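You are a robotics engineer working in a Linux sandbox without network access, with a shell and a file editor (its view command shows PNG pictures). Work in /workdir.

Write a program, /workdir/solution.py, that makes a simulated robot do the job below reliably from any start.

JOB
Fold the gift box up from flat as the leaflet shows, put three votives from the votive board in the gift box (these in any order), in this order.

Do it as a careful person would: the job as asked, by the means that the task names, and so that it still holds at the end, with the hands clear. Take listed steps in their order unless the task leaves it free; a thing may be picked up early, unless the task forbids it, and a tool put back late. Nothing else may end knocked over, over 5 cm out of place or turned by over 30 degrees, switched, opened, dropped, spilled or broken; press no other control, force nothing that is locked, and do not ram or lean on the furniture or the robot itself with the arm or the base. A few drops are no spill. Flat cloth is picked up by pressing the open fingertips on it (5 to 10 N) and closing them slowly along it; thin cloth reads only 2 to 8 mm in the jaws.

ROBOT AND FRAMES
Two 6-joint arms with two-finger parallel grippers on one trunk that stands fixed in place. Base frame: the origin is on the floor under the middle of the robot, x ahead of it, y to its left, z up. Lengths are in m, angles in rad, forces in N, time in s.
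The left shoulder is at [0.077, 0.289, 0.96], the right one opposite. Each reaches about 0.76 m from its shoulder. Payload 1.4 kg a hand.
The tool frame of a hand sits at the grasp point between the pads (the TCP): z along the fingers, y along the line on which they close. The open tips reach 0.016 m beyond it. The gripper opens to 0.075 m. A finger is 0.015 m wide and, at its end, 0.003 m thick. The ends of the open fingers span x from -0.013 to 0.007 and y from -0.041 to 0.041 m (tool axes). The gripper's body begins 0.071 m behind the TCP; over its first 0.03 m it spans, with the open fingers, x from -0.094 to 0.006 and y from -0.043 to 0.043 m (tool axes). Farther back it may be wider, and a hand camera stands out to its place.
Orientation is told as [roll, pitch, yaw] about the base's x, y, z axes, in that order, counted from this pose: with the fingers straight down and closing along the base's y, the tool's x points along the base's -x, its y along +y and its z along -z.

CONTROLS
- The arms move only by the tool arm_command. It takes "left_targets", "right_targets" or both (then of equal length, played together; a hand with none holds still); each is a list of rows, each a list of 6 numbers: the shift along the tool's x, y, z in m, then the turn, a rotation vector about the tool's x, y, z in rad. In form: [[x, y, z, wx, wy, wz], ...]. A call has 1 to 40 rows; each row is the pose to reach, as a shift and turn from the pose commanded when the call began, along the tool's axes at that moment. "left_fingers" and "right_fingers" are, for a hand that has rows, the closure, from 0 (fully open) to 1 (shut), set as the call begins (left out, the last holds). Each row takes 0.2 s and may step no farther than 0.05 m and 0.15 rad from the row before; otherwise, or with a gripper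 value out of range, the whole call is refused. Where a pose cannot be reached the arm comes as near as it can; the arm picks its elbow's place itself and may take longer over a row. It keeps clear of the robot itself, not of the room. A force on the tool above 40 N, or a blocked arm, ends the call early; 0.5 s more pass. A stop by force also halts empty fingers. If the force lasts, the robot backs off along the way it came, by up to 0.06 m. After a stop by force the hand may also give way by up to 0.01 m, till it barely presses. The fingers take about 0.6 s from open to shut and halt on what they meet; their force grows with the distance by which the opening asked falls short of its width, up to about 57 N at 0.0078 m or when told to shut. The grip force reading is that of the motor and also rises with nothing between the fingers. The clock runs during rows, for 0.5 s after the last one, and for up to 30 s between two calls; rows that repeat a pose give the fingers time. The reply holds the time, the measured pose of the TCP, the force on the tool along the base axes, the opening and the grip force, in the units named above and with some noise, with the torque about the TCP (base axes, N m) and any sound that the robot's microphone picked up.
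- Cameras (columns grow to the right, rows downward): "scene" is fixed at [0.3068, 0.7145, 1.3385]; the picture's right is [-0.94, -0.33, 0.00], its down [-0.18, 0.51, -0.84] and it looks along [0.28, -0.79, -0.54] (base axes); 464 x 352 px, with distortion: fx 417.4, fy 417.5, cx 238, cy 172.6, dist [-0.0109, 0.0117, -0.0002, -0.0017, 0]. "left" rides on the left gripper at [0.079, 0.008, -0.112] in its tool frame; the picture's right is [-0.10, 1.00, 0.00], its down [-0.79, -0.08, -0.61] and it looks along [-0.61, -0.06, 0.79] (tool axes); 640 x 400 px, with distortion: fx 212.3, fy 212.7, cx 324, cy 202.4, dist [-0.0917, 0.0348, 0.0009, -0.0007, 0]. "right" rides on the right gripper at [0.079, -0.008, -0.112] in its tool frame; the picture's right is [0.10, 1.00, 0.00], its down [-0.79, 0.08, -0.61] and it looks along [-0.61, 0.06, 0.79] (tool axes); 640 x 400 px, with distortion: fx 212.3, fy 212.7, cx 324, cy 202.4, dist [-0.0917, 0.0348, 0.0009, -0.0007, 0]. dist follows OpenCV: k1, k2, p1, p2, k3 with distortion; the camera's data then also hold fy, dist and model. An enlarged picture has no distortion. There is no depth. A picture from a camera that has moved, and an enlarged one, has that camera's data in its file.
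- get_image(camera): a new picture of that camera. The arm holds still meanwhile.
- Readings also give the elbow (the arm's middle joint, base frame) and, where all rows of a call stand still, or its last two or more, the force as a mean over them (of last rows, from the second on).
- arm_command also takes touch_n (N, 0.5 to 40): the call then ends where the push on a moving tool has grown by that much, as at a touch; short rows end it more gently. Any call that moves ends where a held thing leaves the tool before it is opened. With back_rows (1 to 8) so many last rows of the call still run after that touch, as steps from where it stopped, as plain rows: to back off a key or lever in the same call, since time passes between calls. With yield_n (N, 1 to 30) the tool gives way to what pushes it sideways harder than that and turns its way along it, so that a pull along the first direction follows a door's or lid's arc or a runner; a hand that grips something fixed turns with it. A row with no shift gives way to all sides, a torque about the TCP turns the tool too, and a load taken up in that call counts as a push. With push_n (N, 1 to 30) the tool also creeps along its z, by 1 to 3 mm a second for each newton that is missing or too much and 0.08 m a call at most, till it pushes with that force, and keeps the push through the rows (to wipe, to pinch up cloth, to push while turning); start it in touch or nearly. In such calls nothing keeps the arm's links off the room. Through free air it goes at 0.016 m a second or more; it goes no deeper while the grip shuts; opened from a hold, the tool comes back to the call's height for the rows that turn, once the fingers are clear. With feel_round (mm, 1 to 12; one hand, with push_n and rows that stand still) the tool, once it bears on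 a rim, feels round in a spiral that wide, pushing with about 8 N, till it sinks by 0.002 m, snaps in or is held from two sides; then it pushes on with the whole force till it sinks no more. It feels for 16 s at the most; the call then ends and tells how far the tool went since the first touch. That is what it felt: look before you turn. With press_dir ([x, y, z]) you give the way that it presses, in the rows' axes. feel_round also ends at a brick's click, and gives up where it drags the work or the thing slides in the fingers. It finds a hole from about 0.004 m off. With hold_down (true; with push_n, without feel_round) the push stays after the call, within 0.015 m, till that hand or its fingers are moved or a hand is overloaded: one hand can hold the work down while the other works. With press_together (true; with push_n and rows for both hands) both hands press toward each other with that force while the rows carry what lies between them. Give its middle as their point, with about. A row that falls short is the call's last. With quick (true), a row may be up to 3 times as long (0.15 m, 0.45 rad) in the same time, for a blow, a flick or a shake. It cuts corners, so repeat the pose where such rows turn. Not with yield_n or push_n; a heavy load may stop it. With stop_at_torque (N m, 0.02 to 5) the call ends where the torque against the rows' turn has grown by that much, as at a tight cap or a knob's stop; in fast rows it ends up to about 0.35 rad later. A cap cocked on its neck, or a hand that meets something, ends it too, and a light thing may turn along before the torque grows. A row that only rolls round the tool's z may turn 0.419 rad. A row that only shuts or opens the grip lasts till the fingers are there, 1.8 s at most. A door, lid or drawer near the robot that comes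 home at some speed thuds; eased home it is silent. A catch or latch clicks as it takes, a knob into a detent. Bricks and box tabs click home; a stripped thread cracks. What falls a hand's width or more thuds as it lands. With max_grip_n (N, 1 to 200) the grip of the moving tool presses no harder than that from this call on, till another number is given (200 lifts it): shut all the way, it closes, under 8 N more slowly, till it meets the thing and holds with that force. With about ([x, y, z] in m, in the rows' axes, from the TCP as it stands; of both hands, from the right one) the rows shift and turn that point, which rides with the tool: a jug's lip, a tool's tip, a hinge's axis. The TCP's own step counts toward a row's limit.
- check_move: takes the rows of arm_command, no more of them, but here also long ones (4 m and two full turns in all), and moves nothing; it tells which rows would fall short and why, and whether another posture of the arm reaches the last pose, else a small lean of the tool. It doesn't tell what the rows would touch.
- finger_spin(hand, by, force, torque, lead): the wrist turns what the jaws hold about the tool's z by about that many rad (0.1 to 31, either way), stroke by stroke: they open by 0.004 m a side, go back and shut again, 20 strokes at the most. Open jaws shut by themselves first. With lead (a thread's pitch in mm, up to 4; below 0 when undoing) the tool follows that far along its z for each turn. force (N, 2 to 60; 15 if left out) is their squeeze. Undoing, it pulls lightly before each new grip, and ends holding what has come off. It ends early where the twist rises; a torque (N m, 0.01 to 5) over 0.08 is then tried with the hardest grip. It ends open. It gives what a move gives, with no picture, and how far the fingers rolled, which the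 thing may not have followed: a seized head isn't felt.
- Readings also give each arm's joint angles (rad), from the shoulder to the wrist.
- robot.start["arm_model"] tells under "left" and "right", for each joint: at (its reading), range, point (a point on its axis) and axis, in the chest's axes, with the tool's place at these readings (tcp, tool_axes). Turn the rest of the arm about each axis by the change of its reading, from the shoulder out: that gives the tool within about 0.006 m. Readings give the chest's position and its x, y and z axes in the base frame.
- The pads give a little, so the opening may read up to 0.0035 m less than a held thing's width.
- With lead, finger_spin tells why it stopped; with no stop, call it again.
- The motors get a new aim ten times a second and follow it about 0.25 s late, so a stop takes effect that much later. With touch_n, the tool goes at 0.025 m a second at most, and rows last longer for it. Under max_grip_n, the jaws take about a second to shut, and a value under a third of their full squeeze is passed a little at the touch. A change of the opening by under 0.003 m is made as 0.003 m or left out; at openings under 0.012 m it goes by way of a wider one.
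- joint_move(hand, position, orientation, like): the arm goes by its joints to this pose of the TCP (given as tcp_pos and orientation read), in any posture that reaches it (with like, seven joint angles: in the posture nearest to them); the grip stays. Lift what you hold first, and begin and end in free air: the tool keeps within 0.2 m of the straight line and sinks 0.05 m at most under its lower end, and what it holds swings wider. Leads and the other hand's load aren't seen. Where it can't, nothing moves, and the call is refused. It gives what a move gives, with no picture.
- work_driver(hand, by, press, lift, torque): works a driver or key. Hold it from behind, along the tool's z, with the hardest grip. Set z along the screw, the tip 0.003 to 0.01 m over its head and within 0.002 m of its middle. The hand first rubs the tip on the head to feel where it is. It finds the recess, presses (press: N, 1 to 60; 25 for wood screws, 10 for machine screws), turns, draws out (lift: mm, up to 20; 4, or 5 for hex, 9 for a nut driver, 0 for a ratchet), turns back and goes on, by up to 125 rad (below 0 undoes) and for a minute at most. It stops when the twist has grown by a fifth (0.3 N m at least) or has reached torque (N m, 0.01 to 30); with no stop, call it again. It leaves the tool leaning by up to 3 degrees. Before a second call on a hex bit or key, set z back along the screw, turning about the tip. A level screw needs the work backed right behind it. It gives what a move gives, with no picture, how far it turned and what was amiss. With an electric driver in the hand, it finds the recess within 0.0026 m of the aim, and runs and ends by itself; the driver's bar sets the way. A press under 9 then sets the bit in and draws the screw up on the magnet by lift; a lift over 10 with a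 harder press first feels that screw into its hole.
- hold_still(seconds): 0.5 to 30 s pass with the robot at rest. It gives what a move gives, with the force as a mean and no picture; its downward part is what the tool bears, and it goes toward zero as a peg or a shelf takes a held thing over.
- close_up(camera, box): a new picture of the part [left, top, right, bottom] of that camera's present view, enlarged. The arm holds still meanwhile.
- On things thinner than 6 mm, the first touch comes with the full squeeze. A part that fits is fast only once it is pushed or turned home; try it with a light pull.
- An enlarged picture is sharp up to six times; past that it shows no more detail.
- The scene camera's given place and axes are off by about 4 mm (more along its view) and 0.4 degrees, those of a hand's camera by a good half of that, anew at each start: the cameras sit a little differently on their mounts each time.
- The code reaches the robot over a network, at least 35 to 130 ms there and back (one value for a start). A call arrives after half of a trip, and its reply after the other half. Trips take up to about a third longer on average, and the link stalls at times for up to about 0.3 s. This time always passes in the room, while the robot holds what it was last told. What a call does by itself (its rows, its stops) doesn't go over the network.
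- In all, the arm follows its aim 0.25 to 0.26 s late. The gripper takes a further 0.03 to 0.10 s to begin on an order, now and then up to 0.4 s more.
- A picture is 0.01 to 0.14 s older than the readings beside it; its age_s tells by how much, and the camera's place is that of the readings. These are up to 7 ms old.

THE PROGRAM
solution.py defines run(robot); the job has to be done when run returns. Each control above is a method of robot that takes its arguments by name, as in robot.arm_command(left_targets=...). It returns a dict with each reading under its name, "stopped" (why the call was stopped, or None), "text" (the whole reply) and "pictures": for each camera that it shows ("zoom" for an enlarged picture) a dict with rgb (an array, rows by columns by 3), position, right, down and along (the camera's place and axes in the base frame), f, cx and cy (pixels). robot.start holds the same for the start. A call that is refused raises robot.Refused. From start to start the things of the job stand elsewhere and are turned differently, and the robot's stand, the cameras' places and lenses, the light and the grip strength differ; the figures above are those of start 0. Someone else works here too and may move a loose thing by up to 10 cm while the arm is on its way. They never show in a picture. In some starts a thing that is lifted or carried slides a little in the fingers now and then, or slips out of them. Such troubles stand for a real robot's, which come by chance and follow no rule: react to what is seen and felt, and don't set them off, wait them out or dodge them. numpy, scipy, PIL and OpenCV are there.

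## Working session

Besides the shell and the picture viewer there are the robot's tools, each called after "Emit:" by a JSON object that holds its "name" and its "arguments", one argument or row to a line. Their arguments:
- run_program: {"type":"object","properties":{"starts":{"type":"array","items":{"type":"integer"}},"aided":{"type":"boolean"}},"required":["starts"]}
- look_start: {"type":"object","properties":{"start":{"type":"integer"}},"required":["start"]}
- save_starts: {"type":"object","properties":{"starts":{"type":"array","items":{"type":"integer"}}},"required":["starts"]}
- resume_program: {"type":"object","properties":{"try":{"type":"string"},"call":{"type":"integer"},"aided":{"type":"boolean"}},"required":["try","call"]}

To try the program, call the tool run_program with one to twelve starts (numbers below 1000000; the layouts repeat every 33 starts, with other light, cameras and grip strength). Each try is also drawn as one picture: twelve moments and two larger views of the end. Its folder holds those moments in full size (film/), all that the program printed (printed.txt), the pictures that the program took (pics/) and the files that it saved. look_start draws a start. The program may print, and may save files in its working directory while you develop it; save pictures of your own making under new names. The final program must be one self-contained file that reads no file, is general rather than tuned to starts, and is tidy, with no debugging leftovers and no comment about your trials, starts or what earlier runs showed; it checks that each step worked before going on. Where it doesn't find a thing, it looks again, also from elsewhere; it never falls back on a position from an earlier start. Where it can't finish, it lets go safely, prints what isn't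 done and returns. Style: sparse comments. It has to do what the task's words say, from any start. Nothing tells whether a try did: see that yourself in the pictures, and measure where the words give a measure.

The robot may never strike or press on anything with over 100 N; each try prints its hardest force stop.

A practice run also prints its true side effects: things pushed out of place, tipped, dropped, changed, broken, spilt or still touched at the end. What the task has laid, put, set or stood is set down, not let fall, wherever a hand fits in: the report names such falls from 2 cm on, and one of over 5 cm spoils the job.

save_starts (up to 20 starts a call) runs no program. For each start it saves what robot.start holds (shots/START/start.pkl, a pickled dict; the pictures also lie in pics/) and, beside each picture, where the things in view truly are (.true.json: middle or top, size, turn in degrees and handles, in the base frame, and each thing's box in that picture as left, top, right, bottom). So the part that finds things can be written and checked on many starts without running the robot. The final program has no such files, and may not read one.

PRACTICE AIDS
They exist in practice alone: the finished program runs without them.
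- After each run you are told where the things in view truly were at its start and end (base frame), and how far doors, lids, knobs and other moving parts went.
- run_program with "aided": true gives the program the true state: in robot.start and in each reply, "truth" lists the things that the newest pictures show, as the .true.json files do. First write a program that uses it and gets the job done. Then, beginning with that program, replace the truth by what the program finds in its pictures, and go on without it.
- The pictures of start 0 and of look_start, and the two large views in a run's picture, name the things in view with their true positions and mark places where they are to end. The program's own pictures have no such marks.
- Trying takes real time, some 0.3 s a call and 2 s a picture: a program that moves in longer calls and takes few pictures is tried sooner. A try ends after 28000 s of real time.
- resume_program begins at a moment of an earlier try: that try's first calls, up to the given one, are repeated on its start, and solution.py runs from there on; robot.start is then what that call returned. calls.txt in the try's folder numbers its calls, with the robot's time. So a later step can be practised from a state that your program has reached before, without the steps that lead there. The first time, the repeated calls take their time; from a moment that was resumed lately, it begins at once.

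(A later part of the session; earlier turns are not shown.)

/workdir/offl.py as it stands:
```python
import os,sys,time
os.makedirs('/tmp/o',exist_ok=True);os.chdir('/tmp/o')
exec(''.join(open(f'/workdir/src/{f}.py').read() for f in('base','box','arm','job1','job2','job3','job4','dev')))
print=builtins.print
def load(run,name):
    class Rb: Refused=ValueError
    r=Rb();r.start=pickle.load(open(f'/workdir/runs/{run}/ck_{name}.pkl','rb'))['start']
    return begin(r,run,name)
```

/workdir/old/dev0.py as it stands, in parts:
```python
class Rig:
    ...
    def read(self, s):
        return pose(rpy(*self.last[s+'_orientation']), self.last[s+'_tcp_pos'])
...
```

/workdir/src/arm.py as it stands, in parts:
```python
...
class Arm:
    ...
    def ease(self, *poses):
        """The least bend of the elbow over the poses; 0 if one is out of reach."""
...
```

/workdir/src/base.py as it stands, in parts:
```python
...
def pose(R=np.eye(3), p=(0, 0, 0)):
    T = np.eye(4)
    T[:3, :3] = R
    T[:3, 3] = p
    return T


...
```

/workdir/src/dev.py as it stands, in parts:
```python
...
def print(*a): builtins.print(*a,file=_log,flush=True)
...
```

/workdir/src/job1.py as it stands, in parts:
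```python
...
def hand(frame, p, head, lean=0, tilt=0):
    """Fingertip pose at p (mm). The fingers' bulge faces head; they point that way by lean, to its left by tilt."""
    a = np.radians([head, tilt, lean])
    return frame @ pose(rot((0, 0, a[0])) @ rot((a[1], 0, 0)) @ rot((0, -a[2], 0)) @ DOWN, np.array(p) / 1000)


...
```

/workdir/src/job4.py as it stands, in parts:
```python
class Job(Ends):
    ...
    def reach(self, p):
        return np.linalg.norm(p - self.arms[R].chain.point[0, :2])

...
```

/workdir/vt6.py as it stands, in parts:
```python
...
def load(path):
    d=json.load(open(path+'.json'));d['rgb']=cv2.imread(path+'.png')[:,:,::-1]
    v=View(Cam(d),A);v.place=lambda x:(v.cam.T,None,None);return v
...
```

Emit:
{"name": "run_program", "arguments": {
  "starts": [353,332,334,347,350,354,355,360,362,330]
}}

```text
start 353: the program ran to its end; ended at 994 s after 616 calls; force stops 0; side effects: none; picture: runs/112_start353/film.png
truly, at the start (base frame, m): gift box middle [0.432, 0.019, 0.741], turned -105.0 degrees; votive middle [0.434, -0.258, 0.769], turned -85.0 degrees; gift box inside top [0.436, 0.018, 0.743], turned -105.0 degrees; votive middle [0.521, -0.251, 0.769], turned -85.0 degrees; votive middle [0.347, -0.266, 0.769], turned -85.0 degrees; votive board middle [0.434, -0.258, 0.743], turned -85.0 degrees; gift box right inner wall middle [0.383, -0.164, 0.741], turned to -0.0 degrees (shut 90.0, open 0.0); gift box front wall middle [0.352, 0.041, 0.741], turned to -0.0 degrees (shut 90.0, open 0.0); gift box right wall top middle [0.391, -0.135, 0.741], turned to -0.0 degrees (shut 90.0, open 0.0); gift box right front ear middle [0.321, -0.08, 0.741], turned to -0.0 degrees (shut 90.0, open 0.0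); gift box right outer wall middle [0.399, -0.107, 0.741], turned to 0.0 degrees (shut 90.0, open 0.0); gift box left front ear middle [0.386, 0.161, 0.741], turned to -0.0 degrees (shut 90.0, open 0.0); gift box right back ear middle [0.479, -0.123, 0.741], turned to 0.0 degrees (shut 90.0, open 0.0); gift box left outer wall middle [0.466, 0.144, 0.741], turned to 0.0 degrees (shut 90.0, open 0.0); gift box left wall top middle [0.474, 0.173, 0.741], turned to -0.0 degrees (shut 90.0, open 0.0); gift box back wall middle [0.513, -0.003, 0.741], turned to -0.0 degrees (shut 90.0, open 0.0)
truly, at the end (base frame, m): gift box middle [0.373, -0.066, 0.741], turned 88.0 degrees; votive middle [0.376, -0.007, 0.766], turned -3.0 degrees; gift box inside top [0.369, -0.066, 0.743], turned 88.0 degrees; votive middle [0.371, -0.063, 0.766], turned -8.0 degrees; votive middle [0.368, -0.117, 0.766], turned -30.0 degrees; gift box left wall top middle [0.369, -0.166, 0.795], turned to 89.4 degrees (shut 90.0, open 0.0); gift box left outer wall middle [0.369, -0.17, 0.768], turned to 89.5 degrees (shut 90.0, open 0.0); votive board middle [0.434, -0.258, 0.743], turned -85.0 degrees; gift box left inner wall middle [0.369, -0.163, 0.769], turned to 89.8 degrees (shut 90.0, open 0.0); mailing box middle [0.571, 0.458, 0.762], turned 142.0 degrees; gift box back wall middle [0.316, -0.064, 0.768], turned to 89.8 degrees (shut 90.0, open 0.0); gift box front wall middle [0.43, -0.068, 0.768], turned to 89.4 degrees (shut 90.0, open 0.0); gift box right wall top middle [0.376, 0.034, 0.795], turned to 89.9 degrees (shut 90.0, open 0.0); gift box right inner wall middle [0.376, 0.03, 0.769], turned to 89.3 degrees (shut 90.0, open 0.0); gift box right outer wall middle [0.376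, 0.037, 0.768], turned to 89.5 degrees (shut 90.0, open 0.0)
truly, parts that move: gift box right inner wall turns from 90 (shut) to 0 (open) degrees: -0 at the start, -0 to 107.8 on the way, 89.3 at the end; gift box front wall turns from 90 (shut) to 0 (open) degrees: -0 at the start, -0 to 148.5 on the way, 89.4 at the end; gift box right wall top turns from 90 (shut) to 0 (open) degrees: -0 at the start, -0 to 98.6 on the way, 89.9 at the end; gift box right front ear turns from 90 (shut) to 0 (open) degrees: -0 at the start, -25.5 to 150.1 on the way, 89.5 at the end; gift box right outer wall turns from 90 (shut) to 0 (open) degrees: 0 at the start, -2.6 to 90.5 on the way, 89.5 at the end; gift box left front ear turns from 90 (shut) to 0 (open) degrees: -0 at the start, -25.5 to 156.9 on the way, 89.5 at the end; gift box right back ear turns from 90 (shut) to 0 (open) degrees: 0 at the start, -70.7 to 164.9 on the way, 89.5 at the end; gift box left outer wall turns from 90 (shut) to 0 (open) degrees: 0 at the start, 0 to 90.5 on the way, 89.5 at the end
The box is folded and holds three votives.

start 332: the program ran to its end; ended at 1024 s after 642 calls; force stops 2, the hardest at 40 N; side effects: none; picture: runs/112_start332/film.png
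truly, at the start (base frame, m): gift box middle [0.389, 0.188, 0.741], turned -65.0 degrees; votive middle [0.359, -0.188, 0.769], turned -4.0 degrees; gift box inside top [0.393, 0.19, 0.743], turned -65.0 degrees; votive middle [0.353, -0.275, 0.769], turned -4.0 degrees; votive middle [0.365, -0.101, 0.769], turned -4.0 degrees; gift box front wall middle [0.314, 0.153, 0.741], turned to -0.0 degrees (shut 90.0, open 0.0); votive board middle [0.359, -0.188, 0.743], turned -4.0 degrees; gift box back wall middle [0.465, 0.223, 0.741], turned to -0.0 degrees (shut 90.0, open 0.0); gift box right front ear middle [0.369, 0.04, 0.741], turned to -0.0 degrees (shut 90.0, open 0.0); gift box left front ear middle [0.262, 0.266, 0.741], turned to -0.0 degrees (shut 90.0, open 0.0); gift box right outer wall middle [0.445, 0.07, 0.741], turned to 0.0 degrees (shut 90.0, open 0.0); gift box left outer wall middle [0.334, 0.306, 0.741], turned to 0.0 degrees (shut 90.0, open 0.0); gift box right wall top middle [0.458, 0.043, 0.741], turned to -0.0 degrees (shut 90.0, open 0.0); gift box left wall top middle [0.321, 0.333, 0.741], turned to -0.0 degrees (shut 90.0, open 0.0); gift box right back ear middle [0.516, 0.11, 0.741], turned to -0.0 degrees (shut 90.0, open 0.0); gift box left back ear middle [0.41, 0.336, 0.741], turned to 0.0 degrees (shut 90.0, open 0.0)
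truly, at the end (base frame, m): gift box middle [0.36, 0.07, 0.741], turned 89.0 degrees; votive middle [0.36, 0.131, 0.766], turned 76.0 degrees; gift box inside top [0.356, 0.07, 0.743], turned 89.0 degrees; votive middle [0.358, 0.071, 0.766], turned 72.0 degrees; votive middle [0.356, 0.015, 0.766], turned 56.0 degrees; votive board middle [0.359, -0.188, 0.743], turned -4.0 degrees; gift box right wall top middle [0.362, 0.171, 0.795], turned to 89.6 degrees (shut 90.0, open 0.0); mailing box middle [0.487, 0.576, 0.762], turned 137.0 degrees; gift box right outer wall middle [0.362, 0.174, 0.768], turned to 89.5 degrees (shut 90.0, open 0.0); gift box right inner wall middle [0.361, 0.167, 0.769], turned to 89.6 degrees (shut 90.0, open 0.0); gift box right front ear middle [0.394, 0.17, 0.767], turned to 89.5 degrees (shut 90.0, open 0.0); gift box left wall top middle [0.358, -0.03, 0.795], turned to 89.8 degrees (shut 90.0, open 0.0); gift box left outer wall middle [0.358, -0.033, 0.768], turned to 89.5 degrees (shut 90.0, open 0.0); gift box left inner wall middle [0.358, -0.026, 0.769], turned to 89.4 degrees (shut 90.0, open 0.0); gift box back wall middle [0.303, 0.071, 0.768], turned to 90.4 degrees (shut 90.0, open 0.0); gift box front wall middle [0.416, 0.069, 0.768], turned to 89.4 degrees (shut 90.0, open 0.0)
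truly, parts that move: gift box front wall turns from 90 (shut) to 0 (open) degrees: -0 at the start, -0 to 148.7 on the way, 89.4 at the end; gift box back wall turns from 90 (shut) to 0 (open) degrees: -0 at the start, -0 to 153.1 on the way, 90.4 at the end; gift box right front ear turns from 90 (shut) to 0 (open) degrees: -0 at the start, -26.2 to 166.2 on the way, 89.5 at the end; gift box left front ear turns from 90 (shut) to 0 (open) degrees: -0 at the start, -26.2 to 169.1 on the way, 89.5 at the end; gift box right outer wall turns from 90 (shut) to 0 (open) degrees: 0 at the start, -4.3 to 90.5 on the way, 89.5 at the end; gift box left outer wall turns from 90 (shut) to 0 (open) degrees: 0 at the start, 0 to 90.5 on the way, 89.5 at the end; gift box right wall top turns from 90 (shut) to 0 (open) degrees: -0 at the start, -0 to 100.2 on the way, 89.6 at the end; gift box left wall top turns from 90 (shut) to 0 (open) degrees: -0 at the start, -0 to 98.7 on the way, 89.8 at the end
The box is folded and holds three votives.

start 334: the program ran to its end; ended at 1076 s after 665 calls; force stops 0; side effects: none; picture: runs/112_start334/film.png
truly, at the start (base frame, m): gift box middle [0.419, 0.125, 0.741], turned -110.0 degrees; votive middle [0.622, -0.217, 0.769], turned -74.0 degrees; gift box inside top [0.423, 0.124, 0.743], turned -110.0 degrees; votive middle [0.538, -0.241, 0.769], turned -74.0 degrees; votive middle [0.454, -0.265, 0.769], turned -74.0 degrees; gift box right front ear middle [0.301, 0.035, 0.741], turned to 0.0 degrees (shut 90.0, open 0.0); gift box front wall middle [0.341, 0.153, 0.741], turned to -0.0 degrees (shut 90.0, open 0.0); gift box right inner wall middle [0.356, -0.053, 0.741], turned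 to -0.0 degrees (shut 90.0, open 0.0); gift box right outer wall middle [0.376, 0.003, 0.741], turned to 0.0 degrees (shut 90.0, open 0.0); gift box right wall top middle [0.366, -0.025, 0.741], turned to -0.0 degrees (shut 90.0, open 0.0); votive board middle [0.538, -0.241, 0.743], turned -74.0 degrees; gift box right back ear middle [0.455, -0.02, 0.741], turned to 0.0 degrees (shut 90.0, open 0.0); gift box left front ear middle [0.384, 0.27, 0.741], turned to -0.0 degrees (shut 90.0, open 0.0); gift box back wall middle [0.498, 0.097, 0.741], turned to -0.0 degrees (shut 90.0, open 0.0); gift box left outer wall middle [0.463, 0.248, 0.741], turned to 0.0 degrees (shut 90.0, open 0.0); gift box left wall top middle [0.473, 0.276, 0.741], turned to -0.0 degrees (shut 90.0, open 0.0)
truly, at the end (base frame, m): gift box middle [0.356, -0.056, 0.741], turned 88.0 degrees; votive middle [0.353, 0.001, 0.766], turned 12.0 degrees; gift box inside top [0.352, -0.056, 0.743], turned 88.0 degrees; votive middle [0.35, -0.062, 0.766], turned 5.0 degrees; votive middle [0.346, -0.126, 0.766], turned 10.0 degrees; gift box left wall top middle [0.353, -0.157, 0.795], turned to 88.4 degrees (shut 90.0, open 0.0); gift box left outer wall middle [0.353, -0.16, 0.768], turned to 89.5 degrees (shut 90.0, open 0.0); gift box left inner wall middle [0.354, -0.153, 0.769], turned to 90.8 degrees (shut 90.0, open 0.0); mailing box middle [0.5, 0.491, 0.762], turned -105.0 degrees; votive board middle [0.538, -0.241, 0.743], turned -74.0 degrees; gift box back wall middle [0.3, -0.055, 0.768], turned to 89.8 degrees (shut 90.0, open 0.0); gift box front wall middle [0.413, -0.058, 0.768], turned to 89.4 degrees (shut 90.0, open 0.0); gift box right wall top middle [0.359, 0.044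, 0.795], turned to 89.0 degrees (shut 90.0, open 0.0); gift box right outer wall middle [0.359, 0.047, 0.768], turned to 89.5 degrees (shut 90.0, open 0.0); gift box right inner wall middle [0.359, 0.04, 0.769], turned to 90.2 degrees (shut 90.0, open 0.0)
truly, parts that move: gift box right front ear turns from 90 (shut) to 0 (open) degrees: 0 at the start, -25 to 170.5 on the way, 89.5 at the end; gift box front wall turns from 90 (shut) to 0 (open) degrees: -0 at the start, -0 to 148.4 on the way, 89.4 at the end; gift box right inner wall turns from 90 (shut) to 0 (open) degrees: -0 at the start, -0 to 109.3 on the way, 90.2 at the end; gift box right outer wall turns from 90 (shut) to 0 (open) degrees: 0 at the start, -4.6 to 90.5 on the way, 89.5 at the end; gift box right wall top turns from 90 (shut) to 0 (open) degrees: -0 at the start, -0 to 100.1 on the way, 89 at the end; gift box right back ear turns from 90 (shut) to 0 (open) degrees: 0 at the start, -78.8 to 169.8 on the way, 89.5 at the end; gift box left front ear turns from 90 (shut) to 0 (open) degrees: -0 at the start, -25 to 167.2 on the way, 89.5 at the end; gift box back wall turns from 90 (shut) to 0 (open) degrees: -0 at the start, -0 to 163.3 on the way, 89.8 at the end
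The box is folded and holds three votives.

start 347: the program ran to its end; ended at 995 s after 601 calls; force stops 0; side effects: none; picture: runs/112_start347/film.png
truly, at the start (base frame, m): gift box middle [0.442, 0.115, 0.741], turned -111.0 degrees; votive middle [0.402, -0.168, 0.769], turned -118.0 degrees; gift box inside top [0.446, 0.113, 0.743], turned -111.0 degrees; votive middle [0.478, -0.209, 0.769], turned -118.0 degrees; votive middle [0.555, -0.251, 0.769], turned -118.0 degrees; gift box right inner wall middle [0.375, -0.062, 0.741], turned to -0.0 degrees (shut 90.0, open 0.0); votive board middle [0.478, -0.209, 0.743], turned -118.0 degrees; gift box right wall top middle [0.385, -0.035, 0.741], turned to -0.0 degrees (shut 90.0, open 0.0); gift box right front ear middle [0.321, 0.027, 0.741], turned to 0.0 degrees (shut 90.0, open 0.0); gift box right outer wall middle [0.396, -0.007, 0.741], turned to 0.0 degrees (shut 90.0, open 0.0); gift box right back ear middle [0.474, -0.031, 0.741], turned to 0.0 degrees (shut 90.0, open 0.0); gift box front wall middle [0.364, 0.144, 0.741], turned to -0.0 degrees (shut 90.0, open 0.0); gift box left front ear middle [0.41, 0.26, 0.741], turned to -0.0 degrees (shut 90.0, open 0.0); gift box back wall middle [0.52, 0.085, 0.741], turned to -0.0 degrees (shut 90.0, open 0.0); gift box left outer wall middle [0.488, 0.236, 0.741], turned to 0.0 degrees (shut 90.0, open 0.0); gift box left wall top middle [0.498, 0.264, 0.741], turned to -0.0 degrees (shut 90.0, open 0.0)
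truly, at the end (base frame, m): gift box middle [0.369, 0.025, 0.741], turned 88.0 degrees; votive middle [0.366, 0.081, 0.766], turned -58.0 degrees; gift box inside top [0.365, 0.025, 0.743], turned 88.0 degrees; votive middle [0.368, 0.024, 0.766], turned -37.0 degrees; votive middle [0.372, -0.038, 0.766], turned -39.0 degrees; mailing box middle [0.465, 0.437, 0.762], turned 169.0 degrees; votive board middle [0.478, -0.209, 0.743], turned -118.0 degrees; gift box left wall top middle [0.365, -0.075, 0.795], turned to 90.3 degrees (shut 90.0, open 0.0); gift box left outer wall middle [0.365, -0.078, 0.768], turned to 89.5 degrees (shut 90.0, open 0.0); gift box left inner wall middle [0.365, -0.071, 0.768], turned to 88.9 degrees (shut 90.0, open 0.0); gift box right wall top middle [0.372, 0.126, 0.795], turned to 89.7 degrees (shut 90.0, open 0.0); gift box right outer wall middle [0.372, 0.129, 0.768], turned to 89.5 degrees (shut 90.0, open 0.0); gift box right inner wall middle [0.372, 0.122, 0.769], turned to 89.5 degrees (shut 90.0, open 0.0); gift box back wall middle [0.312, 0.027, 0.768], turned to 90.5 degrees (shut 90.0, open 0.0); gift box front wall middle [0.425, 0.024, 0.768], turned to 89.4 degrees (shut 90.0, open 0.0)
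truly, parts that move: gift box right inner wall turns from 90 (shut) to 0 (open) degrees: -0 at the start, -0 to 109.9 on the way, 89.5 at the end; gift box right wall top turns from 90 (shut) to 0 (open) degrees: -0 at the start, -0 to 99 on the way, 89.7 at the end; gift box right front ear turns from 90 (shut) to 0 (open) degrees: 0 at the start, -63.1 to 169.4 on the way, 89.5 at the end; gift box right outer wall turns from 90 (shut) to 0 (open) degrees: 0 at the start, -3.6 to 90.5 on the way, 89.5 at the end; gift box right back ear turns from 90 (shut) to 0 (open) degrees: 0 at the start, -39.2 to 165.6 on the way, 89.5 at the end; gift box front wall turns from 90 (shut) to 0 (open) degrees: -0 at the start, -0 to 159.9 on the way, 89.4 at the end; gift box left front ear turns from 90 (shut) to 0 (open) degrees: -0 at the start, -63.1 to 171.4 on the way, 89.5 at the end; gift box back wall turns from 90 (shut) to 0 (open) degrees: -0 at the start, -0 to 152.5 on the way, 90.5 at the end
The box is folded and holds three votives.

start 350: the program ran to its end; ended at 1162 s after 729 calls; force stops 4, the hardest at 40 N; side effects: none; picture: runs/112_start350/film.png
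truly, at the start (base frame, m): gift box middle [0.416, 0.121, 0.741], turned 75.0 degrees; votive middle [0.564, -0.216, 0.769], turned -96.0 degrees; gift box inside top [0.412, 0.122, 0.743], turned 75.0 degrees; votive middle [0.478, -0.207, 0.769], turned -96.0 degrees; votive middle [0.651, -0.225, 0.769], turned -96.0 degrees; gift box back wall middle [0.335, 0.142, 0.741], turned to -0.0 degrees (shut 90.0, open 0.0); gift box left back ear middle [0.305, 0.021, 0.741], turned to 0.0 degrees (shut 90.0, open 0.0); gift box left outer wall middle [0.383, -0.005, 0.741], turned to 0.0 degrees (shut 90.0, open 0.0); gift box left wall top middle [0.376, -0.033, 0.741], turned to -0.0 degrees (shut 90.0, open 0.0); gift box left inner wall middle [0.368, -0.062, 0.741], turned to -0.0 degrees (shut 90.0, open 0.0); gift box front wall middle [0.496, 0.1, 0.741], turned to -0.0 degrees (shut 90.0, open 0.0); gift box right back ear middle [0.368, 0.262, 0.741], turned to -0.0 degrees (shut 90.0, open 0.0); gift box left front ear middle [0.463, -0.02, 0.741], turned to 0.0 degrees (shut 90.0, open 0.0); gift box right outer wall middle [0.449, 0.247, 0.741], turned to 0.0 degrees (shut 90.0, open 0.0); gift box right wall top middle [0.456, 0.276, 0.741], turned to -0.0 degrees (shut 90.0, open 0.0); gift box right front ear middle [0.526, 0.221, 0.741], turned to -0.0 degrees (shut 90.0, open 0.0)
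truly, at the end (base frame, m): gift box middle [0.376, 0.053, 0.741], turned -91.0 degrees; votive middle [0.375, 0.111, 0.766], turned -23.0 degrees; gift box inside top [0.38, 0.053, 0.743], turned -91.0 degrees; votive middle [0.373, 0.054, 0.766], turned -8.0 degrees; votive middle [0.368, -0.014, 0.766], turned -13.0 degrees; mailing box middle [0.531, 0.422, 0.762], turned -16.0 degrees; gift box left wall top middle [0.377, 0.153, 0.795], turned to 88.2 degrees (shut 90.0, open 0.0); gift box left outer wall middle [0.377, 0.157, 0.768], turned to 89.5 degrees (shut 90.0, open 0.0); gift box right wall top middle [0.374, -0.047, 0.795], turned to 87.9 degrees (shut 90.0, open 0.0); gift box left inner wall middle [0.377, 0.15, 0.769], turned to 91.0 degrees (shut 90.0, open 0.0); gift box right outer wall middle [0.374, -0.05, 0.768], turned to 89.5 degrees (shut 90.0, open 0.0); gift box right inner wall middle [0.374, -0.043, 0.769], turned to 91.3 degrees (shut 90.0, open 0.0); votive board middle [0.564, -0.216, 0.743], turned -96.0 degrees; gift box front wall middle [0.32, 0.054, 0.768], turned to 90.7 degrees (shut 90.0, open 0.0); gift box back wall middle [0.432, 0.052, 0.768], turned to 89.7 degrees (shut 90.0, open 0.0)
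truly, parts that move: gift box back wall turns from 90 (shut) to 0 (open) degrees: -0 at the start, -0 to 162.3 on the way, 89.7 at the end; gift box left back ear turns from 90 (shut) to 0 (open) degrees: 0 at the start, -73.5 to 169.3 on the way, 89.5 at the end; gift box left outer wall turns from 90 (shut) to 0 (open) degrees: 0 at the start, -4.7 to 90.5 on the way, 89.5 at the end; gift box left wall top turns from 90 (shut) to 0 (open) degrees: -0 at the start, -0.1 to 100.1 on the way, 88.2 at the end; gift box left inner wall turns from 90 (shut) to 0 (open) degrees: -0 at the start, -0 to 109.8 on the way, 91 at the end; gift box front wall turns from 90 (shut) to 0 (open) degrees: -0 at the start, -0 to 153.4 on the way, 90.7 at the end; gift box right back ear turns from 90 (shut) to 0 (open) degrees: -0 at the start, -73.5 to 172 on the way, 89.5 at the end; gift box left front ear turns from 90 (shut) to 0 (open) degrees: 0 at the start, -42.4 to 172 on the way, 89.5 at the end
The box is folded and holds three votives.

start 354: the program ran to its end; ended at 1055 s after 641 calls; force stops 0; side effects: none; picture: runs/112_start354/film.png
truly, at the start (base frame, m): gift box middle [0.384, 0.117, 0.741], turned -118.0 degrees; votive middle [0.511, -0.206, 0.769], turned 81.0 degrees; gift box inside top [0.387, 0.115, 0.743], turned -118.0 degrees; votive middle [0.339, -0.179, 0.769], turned 81.0 degrees; votive middle [0.425, -0.192, 0.769], turned 81.0 degrees; gift box front wall middle [0.311, 0.157, 0.741], turned to -0.0 degrees (shut 90.0, open 0.0); gift box right front ear middle [0.253, 0.046, 0.741], turned to -0.0 degrees (shut 90.0, open 0.0); gift box right outer wall middle [0.322, 0.003, 0.741], turned to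 0.0 degrees (shut 90.0, open 0.0); gift box left front ear middle [0.371, 0.266, 0.741], turned to -0.0 degrees (shut 90.0, open 0.0); gift box right wall top middle [0.308, -0.023, 0.741], turned to -0.0 degrees (shut 90.0, open 0.0); gift box back wall middle [0.457, 0.078, 0.741], turned to -0.0 degrees (shut 90.0, open 0.0); gift box left outer wall middle [0.446, 0.232, 0.741], turned to 0.0 degrees (shut 90.0, open 0.0); gift box right inner wall middle [0.294, -0.049, 0.741], turned to -0.0 degrees (shut 90.0, open 0.0); gift box right back ear middle [0.397, -0.031, 0.741], turned to 0.0 degrees (shut 90.0, open 0.0); gift box left wall top middle [0.46, 0.258, 0.741], turned to -0.0 degrees (shut 90.0, open 0.0); gift box left back ear middle [0.515, 0.188, 0.741], turned to 0.0 degrees (shut 90.0, open 0.0)
truly, at the end (base frame, m): gift box middle [0.376, -0.002, 0.741], turned 88.0 degrees; votive middle [0.378, 0.058, 0.766], turned 152.0 degrees; votive middle [0.376, 0.005, 0.766], turned 155.0 degrees; votive middle [0.372, -0.053, 0.766], turned 154.0 degrees; mailing box middle [0.461, 0.504, 0.762], turned 60.0 degrees; votive board middle [0.425, -0.192, 0.743], turned 81.0 degrees; gift box left wall top middle [0.373, -0.102, 0.795], turned to 89.0 degrees (shut 90.0, open 0.0); gift box left outer wall middle [0.372, -0.106, 0.768], turned to 89.5 degrees (shut 90.0, open 0.0); gift box left inner wall middle [0.373, -0.099, 0.769], turned to 90.2 degrees (shut 90.0, open 0.0); gift box right wall top middle [0.38, 0.098, 0.795], turned to 88.8 degrees (shut 90.0, open 0.0); gift box right outer wall middle [0.38, 0.101, 0.768], turned to 89.5 degrees (shut 90.0, open 0.0); gift box right inner wall middle [0.38, 0.094, 0.769], turned to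 90.4 degrees (shut 90.0, open 0.0); gift box back wall middle [0.32, 0.0, 0.768], turned to 90.6 degrees (shut 90.0, open 0.0); gift box front wall middle [0.433, -0.004, 0.768], turned to 89.4 degrees (shut 90.0, open 0.0)
truly, parts that move: gift box front wall turns from 90 (shut) to 0 (open) degrees: -0 at the start, -0 to 158.6 on the way, 89.4 at the end; gift box right front ear turns from 90 (shut) to 0 (open) degrees: -0 at the start, -59.7 to 168.4 on the way, 89.5 at the end; gift box right outer wall turns from 90 (shut) to 0 (open) degrees: 0 at the start, -4.8 to 90.5 on the way, 89.5 at the end; gift box left front ear turns from 90 (shut) to 0 (open) degrees: -0 at the start, -59.7 to 165.9 on the way, 89.5 at the end; gift box right wall top turns from 90 (shut) to 0 (open) degrees: -0 at the start, -0 to 100 on the way, 88.8 at the end; gift box back wall turns from 90 (shut) to 0 (open) degrees: -0 at the start, -0 to 154 on the way, 90.6 at the end; gift box left outer wall turns from 90 (shut) to 0 (open) degrees: 0 at the start, 0 to 90.5 on the way, 89.5 at the end; gift box right inner wall turns from 90 (shut) to 0 (open) degrees: -0 at the start, -0 to 110.3 on the way, 90.4 at the end
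The box is folded and holds three votives.

start 355: the program ran to its end; ended at 1075 s after 642 calls; force stops 0; side effects: none; picture: runs/112_start355/film.png
truly, at the start (base frame, m): gift box middle [0.466, 0.145, 0.741], turned -114.0 degrees; votive middle [0.337, -0.118, 0.769], turned 86.0 degrees; gift box inside top [0.47, 0.143, 0.743], turned -114.0 degrees; votive middle [0.424, -0.125, 0.769], turned 86.0 degrees; votive middle [0.51, -0.131, 0.769], turned 86.0 degrees; votive board middle [0.424, -0.125, 0.743], turned 86.0 degrees; gift box right inner wall middle [0.389, -0.028, 0.741], turned to -0.0 degrees (shut 90.0, open 0.0); gift box right front ear middle [0.341, 0.064, 0.741], turned to -0.0 degrees (shut 90.0, open 0.0); gift box right wall top middle [0.401, -0.001, 0.741], turned to -0.0 degrees (shut 90.0, open 0.0); gift box front wall middle [0.39, 0.179, 0.741], turned to -0.0 degrees (shut 90.0, open 0.0); gift box right outer wall middle [0.413, 0.026, 0.741], turned to 0.0 degrees (shut 90.0, open 0.0); gift box right back ear middle [0.49, -0.002, 0.741], turned to -0.0 degrees (shut 90.0, open 0.0); gift box left front ear middle [0.442, 0.292, 0.741], turned to 0.0 degrees (shut 90.0, open 0.0); gift box back wall middle [0.542, 0.111, 0.741], turned to -0.0 degrees (shut 90.0, open 0.0); gift box left outer wall middle [0.519, 0.264, 0.741], turned to 0.0 degrees (shut 90.0, open 0.0); gift box left wall top middle [0.531, 0.291, 0.741], turned to -0.0 degrees (shut 90.0, open 0.0)
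truly, at the end (base frame, m): gift box middle [0.383, 0.063, 0.741], turned 88.0 degrees; votive middle [0.382, 0.122, 0.766], turned 136.0 degrees; gift box inside top [0.379, 0.063, 0.743], turned 88.0 degrees; votive middle [0.381, 0.064, 0.766], turned 154.0 degrees; votive middle [0.378, 0.006, 0.766], turned 78.0 degrees; gift box right wall top middle [0.387, 0.163, 0.795], turned to 89.3 degrees (shut 90.0, open 0.0); gift box right outer wall middle [0.387, 0.166, 0.768], turned to 89.5 degrees (shut 90.0, open 0.0); votive board middle [0.423, -0.125, 0.743], turned 86.0 degrees; gift box right inner wall middle [0.386, 0.159, 0.769], turned to 89.9 degrees (shut 90.0, open 0.0); mailing box middle [0.532, 0.571, 0.762], turned 101.0 degrees; gift box right front ear middle [0.419, 0.162, 0.767], turned to 89.5 degrees (shut 90.0, open 0.0); gift box left wall top middle [0.379, -0.037, 0.795], turned to 88.5 degrees (shut 90.0, open 0.0); gift box left outer wall middle [0.379, -0.041, 0.768], turned to 89.5 degrees (shut 90.0, open 0.0); gift box left inner wall middle [0.379, -0.033, 0.769], turned to 90.7 degrees (shut 90.0, open 0.0); gift box back wall middle [0.326, 0.065, 0.768], turned to 89.9 degrees (shut 90.0, open 0.0); gift box front wall middle [0.439, 0.061, 0.768], turned to 89.4 degrees (shut 90.0, open 0.0)
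truly, parts that move: gift box right inner wall turns from 90 (shut) to 0 (open) degrees: -0 at the start, -0 to 109.7 on the way, 89.9 at the end; gift box right front ear turns from 90 (shut) to 0 (open) degrees: -0 at the start, -24.3 to 172 on the way, 89.5 at the end; gift box right wall top turns from 90 (shut) to 0 (open) degrees: -0 at the start, -0 to 100 on the way, 89.3 at the end; gift box front wall turns from 90 (shut) to 0 (open) degrees: -0 at the start, -0 to 148.1 on the way, 89.4 at the end; gift box right outer wall turns from 90 (shut) to 0 (open) degrees: 0 at the start, -2.2 to 90.5 on the way, 89.5 at the end; gift box right back ear turns from 90 (shut) to 0 (open) degrees: -0 at the start, -33.4 to 170.9 on the way, 89.5 at the end; gift box left front ear turns from 90 (shut) to 0 (open) degrees: 0 at the start, -24.3 to 168.2 on the way, 89.5 at the end; gift box back wall turns from 90 (shut) to 0 (open) degrees: -0 at the start, -0 to 151 on the way, 89.9 at the end
The box is folded and holds three votives.

start 360: the program ran to its end; ended at 1025 s after 638 calls; force stops 0; side effects: none; picture: runs/112_start360/film.png
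truly, at the start (base frame, m): gift box middle [0.42, 0.187, 0.741], turned -118.0 degrees; votive middle [0.391, -0.147, 0.769], turned -76.0 degrees; gift box inside top [0.424, 0.186, 0.743], turned -118.0 degrees; votive middle [0.475, -0.126, 0.769], turned -76.0 degrees; votive middle [0.56, -0.106, 0.769], turned -76.0 degrees; gift box front wall middle [0.347, 0.227, 0.741], turned to -0.0 degrees (shut 90.0, open 0.0); gift box right front ear middle [0.289, 0.116, 0.741], turned to 0.0 degrees (shut 90.0, open 0.0); gift box right outer wall middle [0.359, 0.073, 0.741], turned to 0.0 degrees (shut 90.0, open 0.0); gift box right wall top middle [0.345, 0.047, 0.741], turned to -0.0 degrees (shut 90.0, open 0.0); gift box back wall middle [0.493, 0.148, 0.741], turned to -0.0 degrees (shut 90.0, open 0.0); gift box right inner wall middle [0.331, 0.021, 0.741], turned to -0.0 degrees (shut 90.0, open 0.0); gift box right back ear middle [0.433, 0.039, 0.741], turned to -0.0 degrees (shut 90.0, open 0.0); gift box left front ear middle [0.407, 0.336, 0.741], turned to -0.0 degrees (shut 90.0, open 0.0); gift box left outer wall middle [0.482, 0.302, 0.741], turned to 0.0 degrees (shut 90.0, open 0.0); gift box left back ear middle [0.551, 0.259, 0.741], turned to 0.0 degrees (shut 90.0, open 0.0); gift box left wall top middle [0.496, 0.328, 0.741], turned to -0.0 degrees (shut 90.0, open 0.0)
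truly, at the end (base frame, m): gift box middle [0.374, 0.037, 0.741], turned 88.0 degrees; votive middle [0.373, 0.095, 0.766], turned -19.0 degrees; gift box inside top [0.37, 0.037, 0.743], turned 88.0 degrees; votive middle [0.37, 0.042, 0.766], turned -6.0 degrees; votive middle [0.369, -0.018, 0.766], turned -9.0 degrees; mailing box middle [0.485, 0.551, 0.762], turned 54.0 degrees; gift box left wall top middle [0.37, -0.063, 0.795], turned to 89.9 degrees (shut 90.0, open 0.0); gift box right wall top middle [0.377, 0.137, 0.795], turned to 89.6 degrees (shut 90.0, open 0.0); gift box left outer wall middle [0.37, -0.067, 0.768], turned to 89.5 degrees (shut 90.0, open 0.0); gift box left inner wall middle [0.37, -0.059, 0.768], turned to 89.3 degrees (shut 90.0, open 0.0); gift box right outer wall middle [0.377, 0.14, 0.768], turned to 89.5 degrees (shut 90.0, open 0.0); votive board middle [0.475, -0.126, 0.743], turned -77.0 degrees; gift box right inner wall middle [0.377, 0.133, 0.769], turned to 89.6 degrees (shut 90.0, open 0.0); gift box right front ear middle [0.409, 0.136, 0.767], turned to 89.5 degrees (shut 90.0, open 0.0); gift box back wall middle [0.317, 0.039, 0.768], turned to 90.2 degrees (shut 90.0, open 0.0)
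truly, parts that move: gift box front wall turns from 90 (shut) to 0 (open) degrees: -0 at the start, -0 to 157.6 on the way, 89.4 at the end; gift box right front ear turns from 90 (shut) to 0 (open) degrees: 0 at the start, -55.8 to 171.5 on the way, 89.5 at the end; gift box right outer wall turns from 90 (shut) to 0 (open) degrees: 0 at the start, -4 to 90.5 on the way, 89.5 at the end; gift box right wall top turns from 90 (shut) to 0 (open) degrees: -0 at the start, -0 to 99.9 on the way, 89.6 at the end; gift box back wall turns from 90 (shut) to 0 (open) degrees: -0 at the start, -0 to 156 on the way, 90.2 at the end; gift box right inner wall turns from 90 (shut) to 0 (open) degrees: -0 at the start, -0 to 110.2 on the way, 89.6 at the end; gift box right back ear turns from 90 (shut) to 0 (open) degrees: -0 at the start, -50.1 to 172 on the way, 89.5 at the end; gift box left front ear turns from 90 (shut) to 0 (open) degrees: -0 at the start, -55.8 to 172 on the way, 89.5 at the end
The box is folded and holds three votives.

start 362: the program ran to its end; ended at 1123 s after 668 calls; force stops 0; side effects: none; picture: runs/112_start362/film.png
truly, at the start (base frame, m): gift box middle [0.439, 0.152, 0.741], turned -109.0 degrees; votive middle [0.543, -0.26, 0.769], turned -147.0 degrees; gift box inside top [0.443, 0.151, 0.743], turned -109.0 degrees; votive middle [0.496, -0.187, 0.769], turned -147.0 degrees; votive middle [0.449, -0.114, 0.769], turned -147.0 degrees; gift box right front ear middle [0.322, 0.06, 0.741], turned to -0.0 degrees (shut 90.0, open 0.0); gift box front wall middle [0.36, 0.178, 0.741], turned to -0.0 degrees (shut 90.0, open 0.0); gift box right outer wall middle [0.398, 0.029, 0.741], turned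 to 0.0 degrees (shut 90.0, open 0.0); gift box right wall top middle [0.388, 0.0, 0.741], turned to -0.0 degrees (shut 90.0, open 0.0); gift box right inner wall middle [0.379, -0.027, 0.741], turned to -0.0 degrees (shut 90.0, open 0.0); gift box right back ear middle [0.477, 0.008, 0.741], turned to 0.0 degrees (shut 90.0, open 0.0); gift box left front ear middle [0.401, 0.296, 0.741], turned to -0.0 degrees (shut 90.0, open 0.0); gift box back wall middle [0.518, 0.125, 0.741], turned to -0.0 degrees (shut 90.0, open 0.0); gift box left outer wall middle [0.48, 0.275, 0.741], turned to 0.0 degrees (shut 90.0, open 0.0); gift box left wall top middle [0.49, 0.303, 0.741], turned to -0.0 degrees (shut 90.0, open 0.0); gift box left back ear middle [0.556, 0.244, 0.741], turned to 0.0 degrees (shut 90.0, open 0.0)
truly, at the end (base frame, m): gift box middle [0.369, 0.055, 0.741], turned 87.0 degrees; votive middle [0.368, 0.113, 0.766], turned -89.0 degrees; votive middle [0.366, 0.058, 0.766], turned -67.0 degrees; votive middle [0.362, -0.001, 0.766], turned -61.0 degrees; mailing box middle [0.428, 0.579, 0.762], turned 85.0 degrees; gift box right wall top middle [0.375, 0.155, 0.795], turned to 88.8 degrees (shut 90.0, open 0.0); gift box right outer wall middle [0.375, 0.158, 0.768], turned to 89.5 degrees (shut 90.0, open 0.0); gift box right inner wall middle [0.374, 0.151, 0.769], turned to 90.4 degrees (shut 90.0, open 0.0); votive board middle [0.496, -0.187, 0.743], turned -147.0 degrees; gift box right front ear middle [0.407, 0.153, 0.767], turned to 89.5 degrees (shut 90.0, open 0.0); gift box left wall top middle [0.363, -0.045, 0.795], turned to 89.9 degrees (shut 90.0, open 0.0); gift box left outer wall middle [0.363, -0.049, 0.768], turned to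 89.5 degrees (shut 90.0, open 0.0); gift box back wall middle [0.313, 0.058, 0.768], turned to 90.5 degrees (shut 90.0, open 0.0); gift box front wall middle [0.426, 0.051, 0.768], turned to 89.4 degrees (shut 90.0, open 0.0)
truly, parts that move: gift box right front ear turns from 90 (shut) to 0 (open) degrees: -0 at the start, -67.8 to 172 on the way, 89.5 at the end; gift box front wall turns from 90 (shut) to 0 (open) degrees: -0 at the start, -0 to 161.3 on the way, 89.4 at the end; gift box right outer wall turns from 90 (shut) to 0 (open) degrees: 0 at the start, -4.4 to 90.5 on the way, 89.5 at the end; gift box right wall top turns from 90 (shut) to 0 (open) degrees: -0 at the start, -0 to 99.2 on the way, 88.8 at the end; gift box right inner wall turns from 90 (shut) to 0 (open) degrees: -0 at the start, -0 to 109.2 on the way, 90.4 at the end; gift box right back ear turns from 90 (shut) to 0 (open) degrees: 0 at the start, -41.1 to 170 on the way, 89.5 at the end; gift box left front ear turns from 90 (shut) to 0 (open) degrees: -0 at the start, -67.8 to 172 on the way, 89.5 at the end; gift box back wall turns from 90 (shut) to 0 (open) degrees: -0 at the start, -0 to 153.1 on the way, 90.5 at the end
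The box is folded and holds three votives.

start 330: the program ran to its end; ended at 1089 s after 640 calls; force stops 0; side effects: none; picture: runs/112_start330/film.png
truly, at the start (base frame, m): gift box middle [0.524, 0.099, 0.741], turned -117.0 degrees; votive middle [0.525, -0.219, 0.769], turned -80.0 degrees; gift box inside top [0.528, 0.097, 0.743], turned -117.0 degrees; votive middle [0.611, -0.204, 0.769], turned -80.0 degrees; votive middle [0.696, -0.188, 0.769], turned -80.0 degrees; gift box right front ear middle [0.395, 0.024, 0.741], turned to 0.0 degrees (shut 90.0, open 0.0); gift box front wall middle [0.45, 0.137, 0.741], turned to -0.0 degrees (shut 90.0, open 0.0); gift box right wall top middle [0.452, -0.044, 0.741], turned to -0.0 degrees (shut 90.0, open 0.0); gift box right outer wall middle [0.466, -0.017, 0.741], turned to 0.0 degrees (shut 90.0, open 0.0); gift box right inner wall middle [0.439, -0.07, 0.741], turned to -0.0 degrees (shut 90.0, open 0.0); gift box right back ear middle [0.541, -0.049, 0.741], turned to 0.0 degrees (shut 90.0, open 0.0); gift box left front ear middle [0.507, 0.247, 0.741], turned to -0.0 degrees (shut 90.0, open 0.0); gift box back wall middle [0.598, 0.062, 0.741], turned to -0.0 degrees (shut 90.0, open 0.0); gift box left outer wall middle [0.582, 0.215, 0.741], turned to 0.0 degrees (shut 90.0, open 0.0)
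truly, at the end (base frame, m): gift box middle [0.446, -0.057, 0.741], turned 88.0 degrees; votive middle [0.445, 0.004, 0.766], turned -6.0 degrees; gift box inside top [0.442, -0.057, 0.743], turned 88.0 degrees; votive middle [0.442, -0.059, 0.766], turned 4.0 degrees; votive middle [0.44, -0.128, 0.766], turned -3.0 degrees; gift box left wall top middle [0.443, -0.157, 0.795], turned to 88.5 degrees (shut 90.0, open 0.0); gift box left outer wall middle [0.443, -0.161, 0.768], turned to 89.5 degrees (shut 90.0, open 0.0); gift box left inner wall middle [0.443, -0.153, 0.769], turned to 90.8 degrees (shut 90.0, open 0.0); gift box back wall middle [0.39, -0.055, 0.768], turned to 90.6 degrees (shut 90.0, open 0.0); gift box front wall middle [0.503, -0.059, 0.768], turned to 89.9 degrees (shut 90.0, open 0.0); votive board middle [0.611, -0.204, 0.743], turned -80.0 degrees; mailing box middle [0.662, 0.519, 0.762], turned -83.0 degrees
truly, parts that move: gift box right front ear turns from 90 (shut) to 0 (open) degrees: 0 at the start, -27.8 to 166.7 on the way, 89.5 at the end; gift box front wall turns from 90 (shut) to 0 (open) degrees: -0 at the start, -0 to 149.3 on the way, 89.9 at the end; gift box right wall top turns from 90 (shut) to 0 (open) degrees: -0 at the start, -0 to 98.8 on the way, 88.8 at the end; gift box right outer wall turns from 90 (shut) to 0 (open) degrees: 0 at the start, -4.7 to 90.5 on the way, 89.5 at the end; gift box right inner wall turns from 90 (shut) to 0 (open) degrees: -0 at the start, -0 to 110.2 on the way, 90.4 at the end; gift box right back ear turns from 90 (shut) to 0 (open) degrees: 0 at the start, -48.5 to 172 on the way, 89.5 at the end; gift box left front ear turns from 90 (shut) to 0 (open) degrees: -0 at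 the start, -27.8 to 167.2 on the way, 89.5 at the end; gift box back wall turns from 90 (shut) to 0 (open) degrees: -0 at the start, -0 to 155.4 on the way, 90.6 at the end
The box is folded and holds three votives.
```

```bash
cd /workdir; python3 - <<'EOF'
import json,glob
f=sorted(glob.glob('/workdir/shots/*/pics/000_scene.true.json')+glob.glob('/workdir/shots/*/*.true.json'))[0]
d=json.load(open(f));print(f)
for t in (d if isinstance(d,list) else d.get('things',d)):
    if 'votive' in t['name']: print(t)
EOF
python3 - <<'EOF'
import cv2
P='/workdir/runs/109_start329/pics/'
a=[cv2.resize(cv2.imread(P+f)[y:y+120,x:x+120],None,fx=5,fy=5,interpolation=cv2.INTER_CUBIC) for f,x,y in (('709_right.png',270,85),('735_right.png',260,95),('725_right.png',196,40))]
cv2.imwrite('/workdir/v/a.png',cv2.hconcat(a))
EOF
```

```text
/workdir/shots/0/pics/000_scene.true.json
{'name': 'votive', 'centre': [0.525, -0.219, 0.769], 'size': [0.046, 0.046, 0.046], 'yaw': -80.0, 'tilt': 0, 'foot_top_z': [0.746, 0.792], 'box': [269, 146, 286, 169]}
{'name': 'votive', 'centre': [0.611, -0.204, 0.769], 'size': [0.046, 0.046, 0.046], 'yaw': -80.0, 'tilt': 0, 'foot_top_z': [0.746, 0.792], 'box': [236, 144, 254, 166]}
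{'name': 'votive', 'centre': [0.696, -0.188, 0.769], 'size': [0.046, 0.046, 0.046], 'yaw': -80.0, 'tilt': 0, 'foot_top_z': [0.746, 0.792], 'box': [205, 141, 222, 163]}
{'name': 'votive board', 'centre': [0.611, -0.204, 0.743], 'size': [0.09, 0.26, 0.006], 'yaw': -80.0, 'tilt': 0, 'foot_top_z': [0.74, 0.746], 'box': [195, 151, 294, 177]}
```

View /workdir/v/a.png

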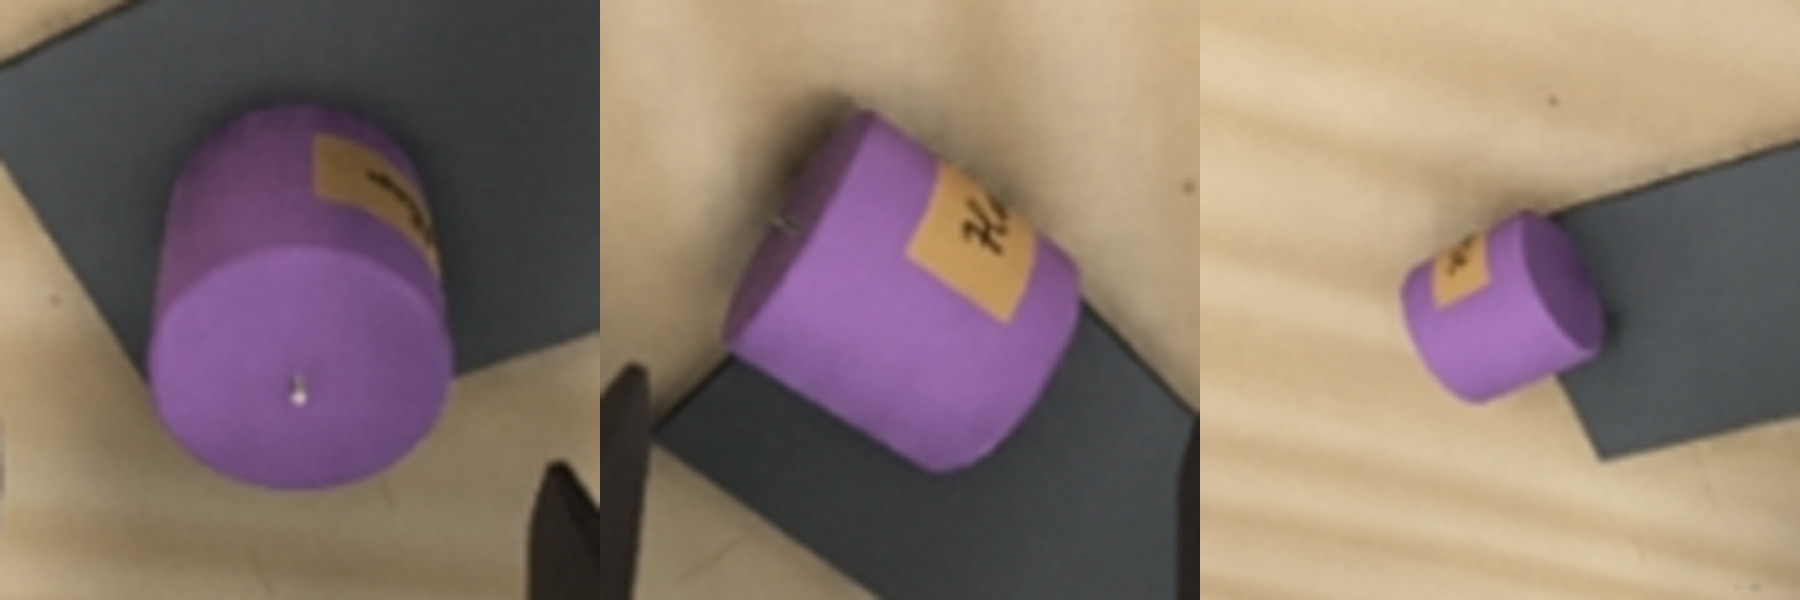

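```bash
cd /workdir; cat > /tmp/c.py <<'EOF'
exec(open('/workdir/offl.py').read())
import json
g=load('110_start320','held_1');a=g.arms[R];a.offset[:]=0
print(np.degrees(a.chain.range).round().tolist(),a.chain.point[0])
rs={}
for f in glob.glob('/workdir/shots/*/pics/000_scene.true.json'):
    n=int(f.split('/')[3])%33;d=json.load(open(f))
    v=[t['centre'][:2] for t in d if t['name']=='votive']
    if v: rs[n]=sorted(round(float(g.reach(np.array(p))),2) for p in v)
print(sorted(rs.values()))
for r in (.3,.36,.4,.44,.48,.55,.62):
    print('r',r)
    for lean in (-30,-20,-10,0,20,40,50):
        row=''
        for sw in range(-135,136,15):
            T=hand(pose(p=np.r_[a.chain.point[0,:2]+r*np.array([np.cos(.2),np.sin(.2)]),.769]),(0,0,0),11.5+sw,lean)@pose(p=(.003,0,.01))
            e=a.ease(T,g.LIFT@T);row+=' .' if e<.3 else f'{min(int(e*10),9):2d}'
        print(f'{lean:5d}',row)
EOF
python3 /tmp/c.py
```

```text
[[-148.0, 173.0], [-88.0, 118.0], [2.0, 175.0], [-88.0, 88.0], [2.0, 178.0], [-118.0, 118.0]] [ 0.0599 -0.3     0.919 ]Traceback (most recent call last):
  File "/tmp/c.py", line 8, in <module>
    v=[t['centre'][:2] for t in d if t['name']=='votive']
                                     ~^^^^^^^^
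TypeError: string indices must be integers, not 'str'
```

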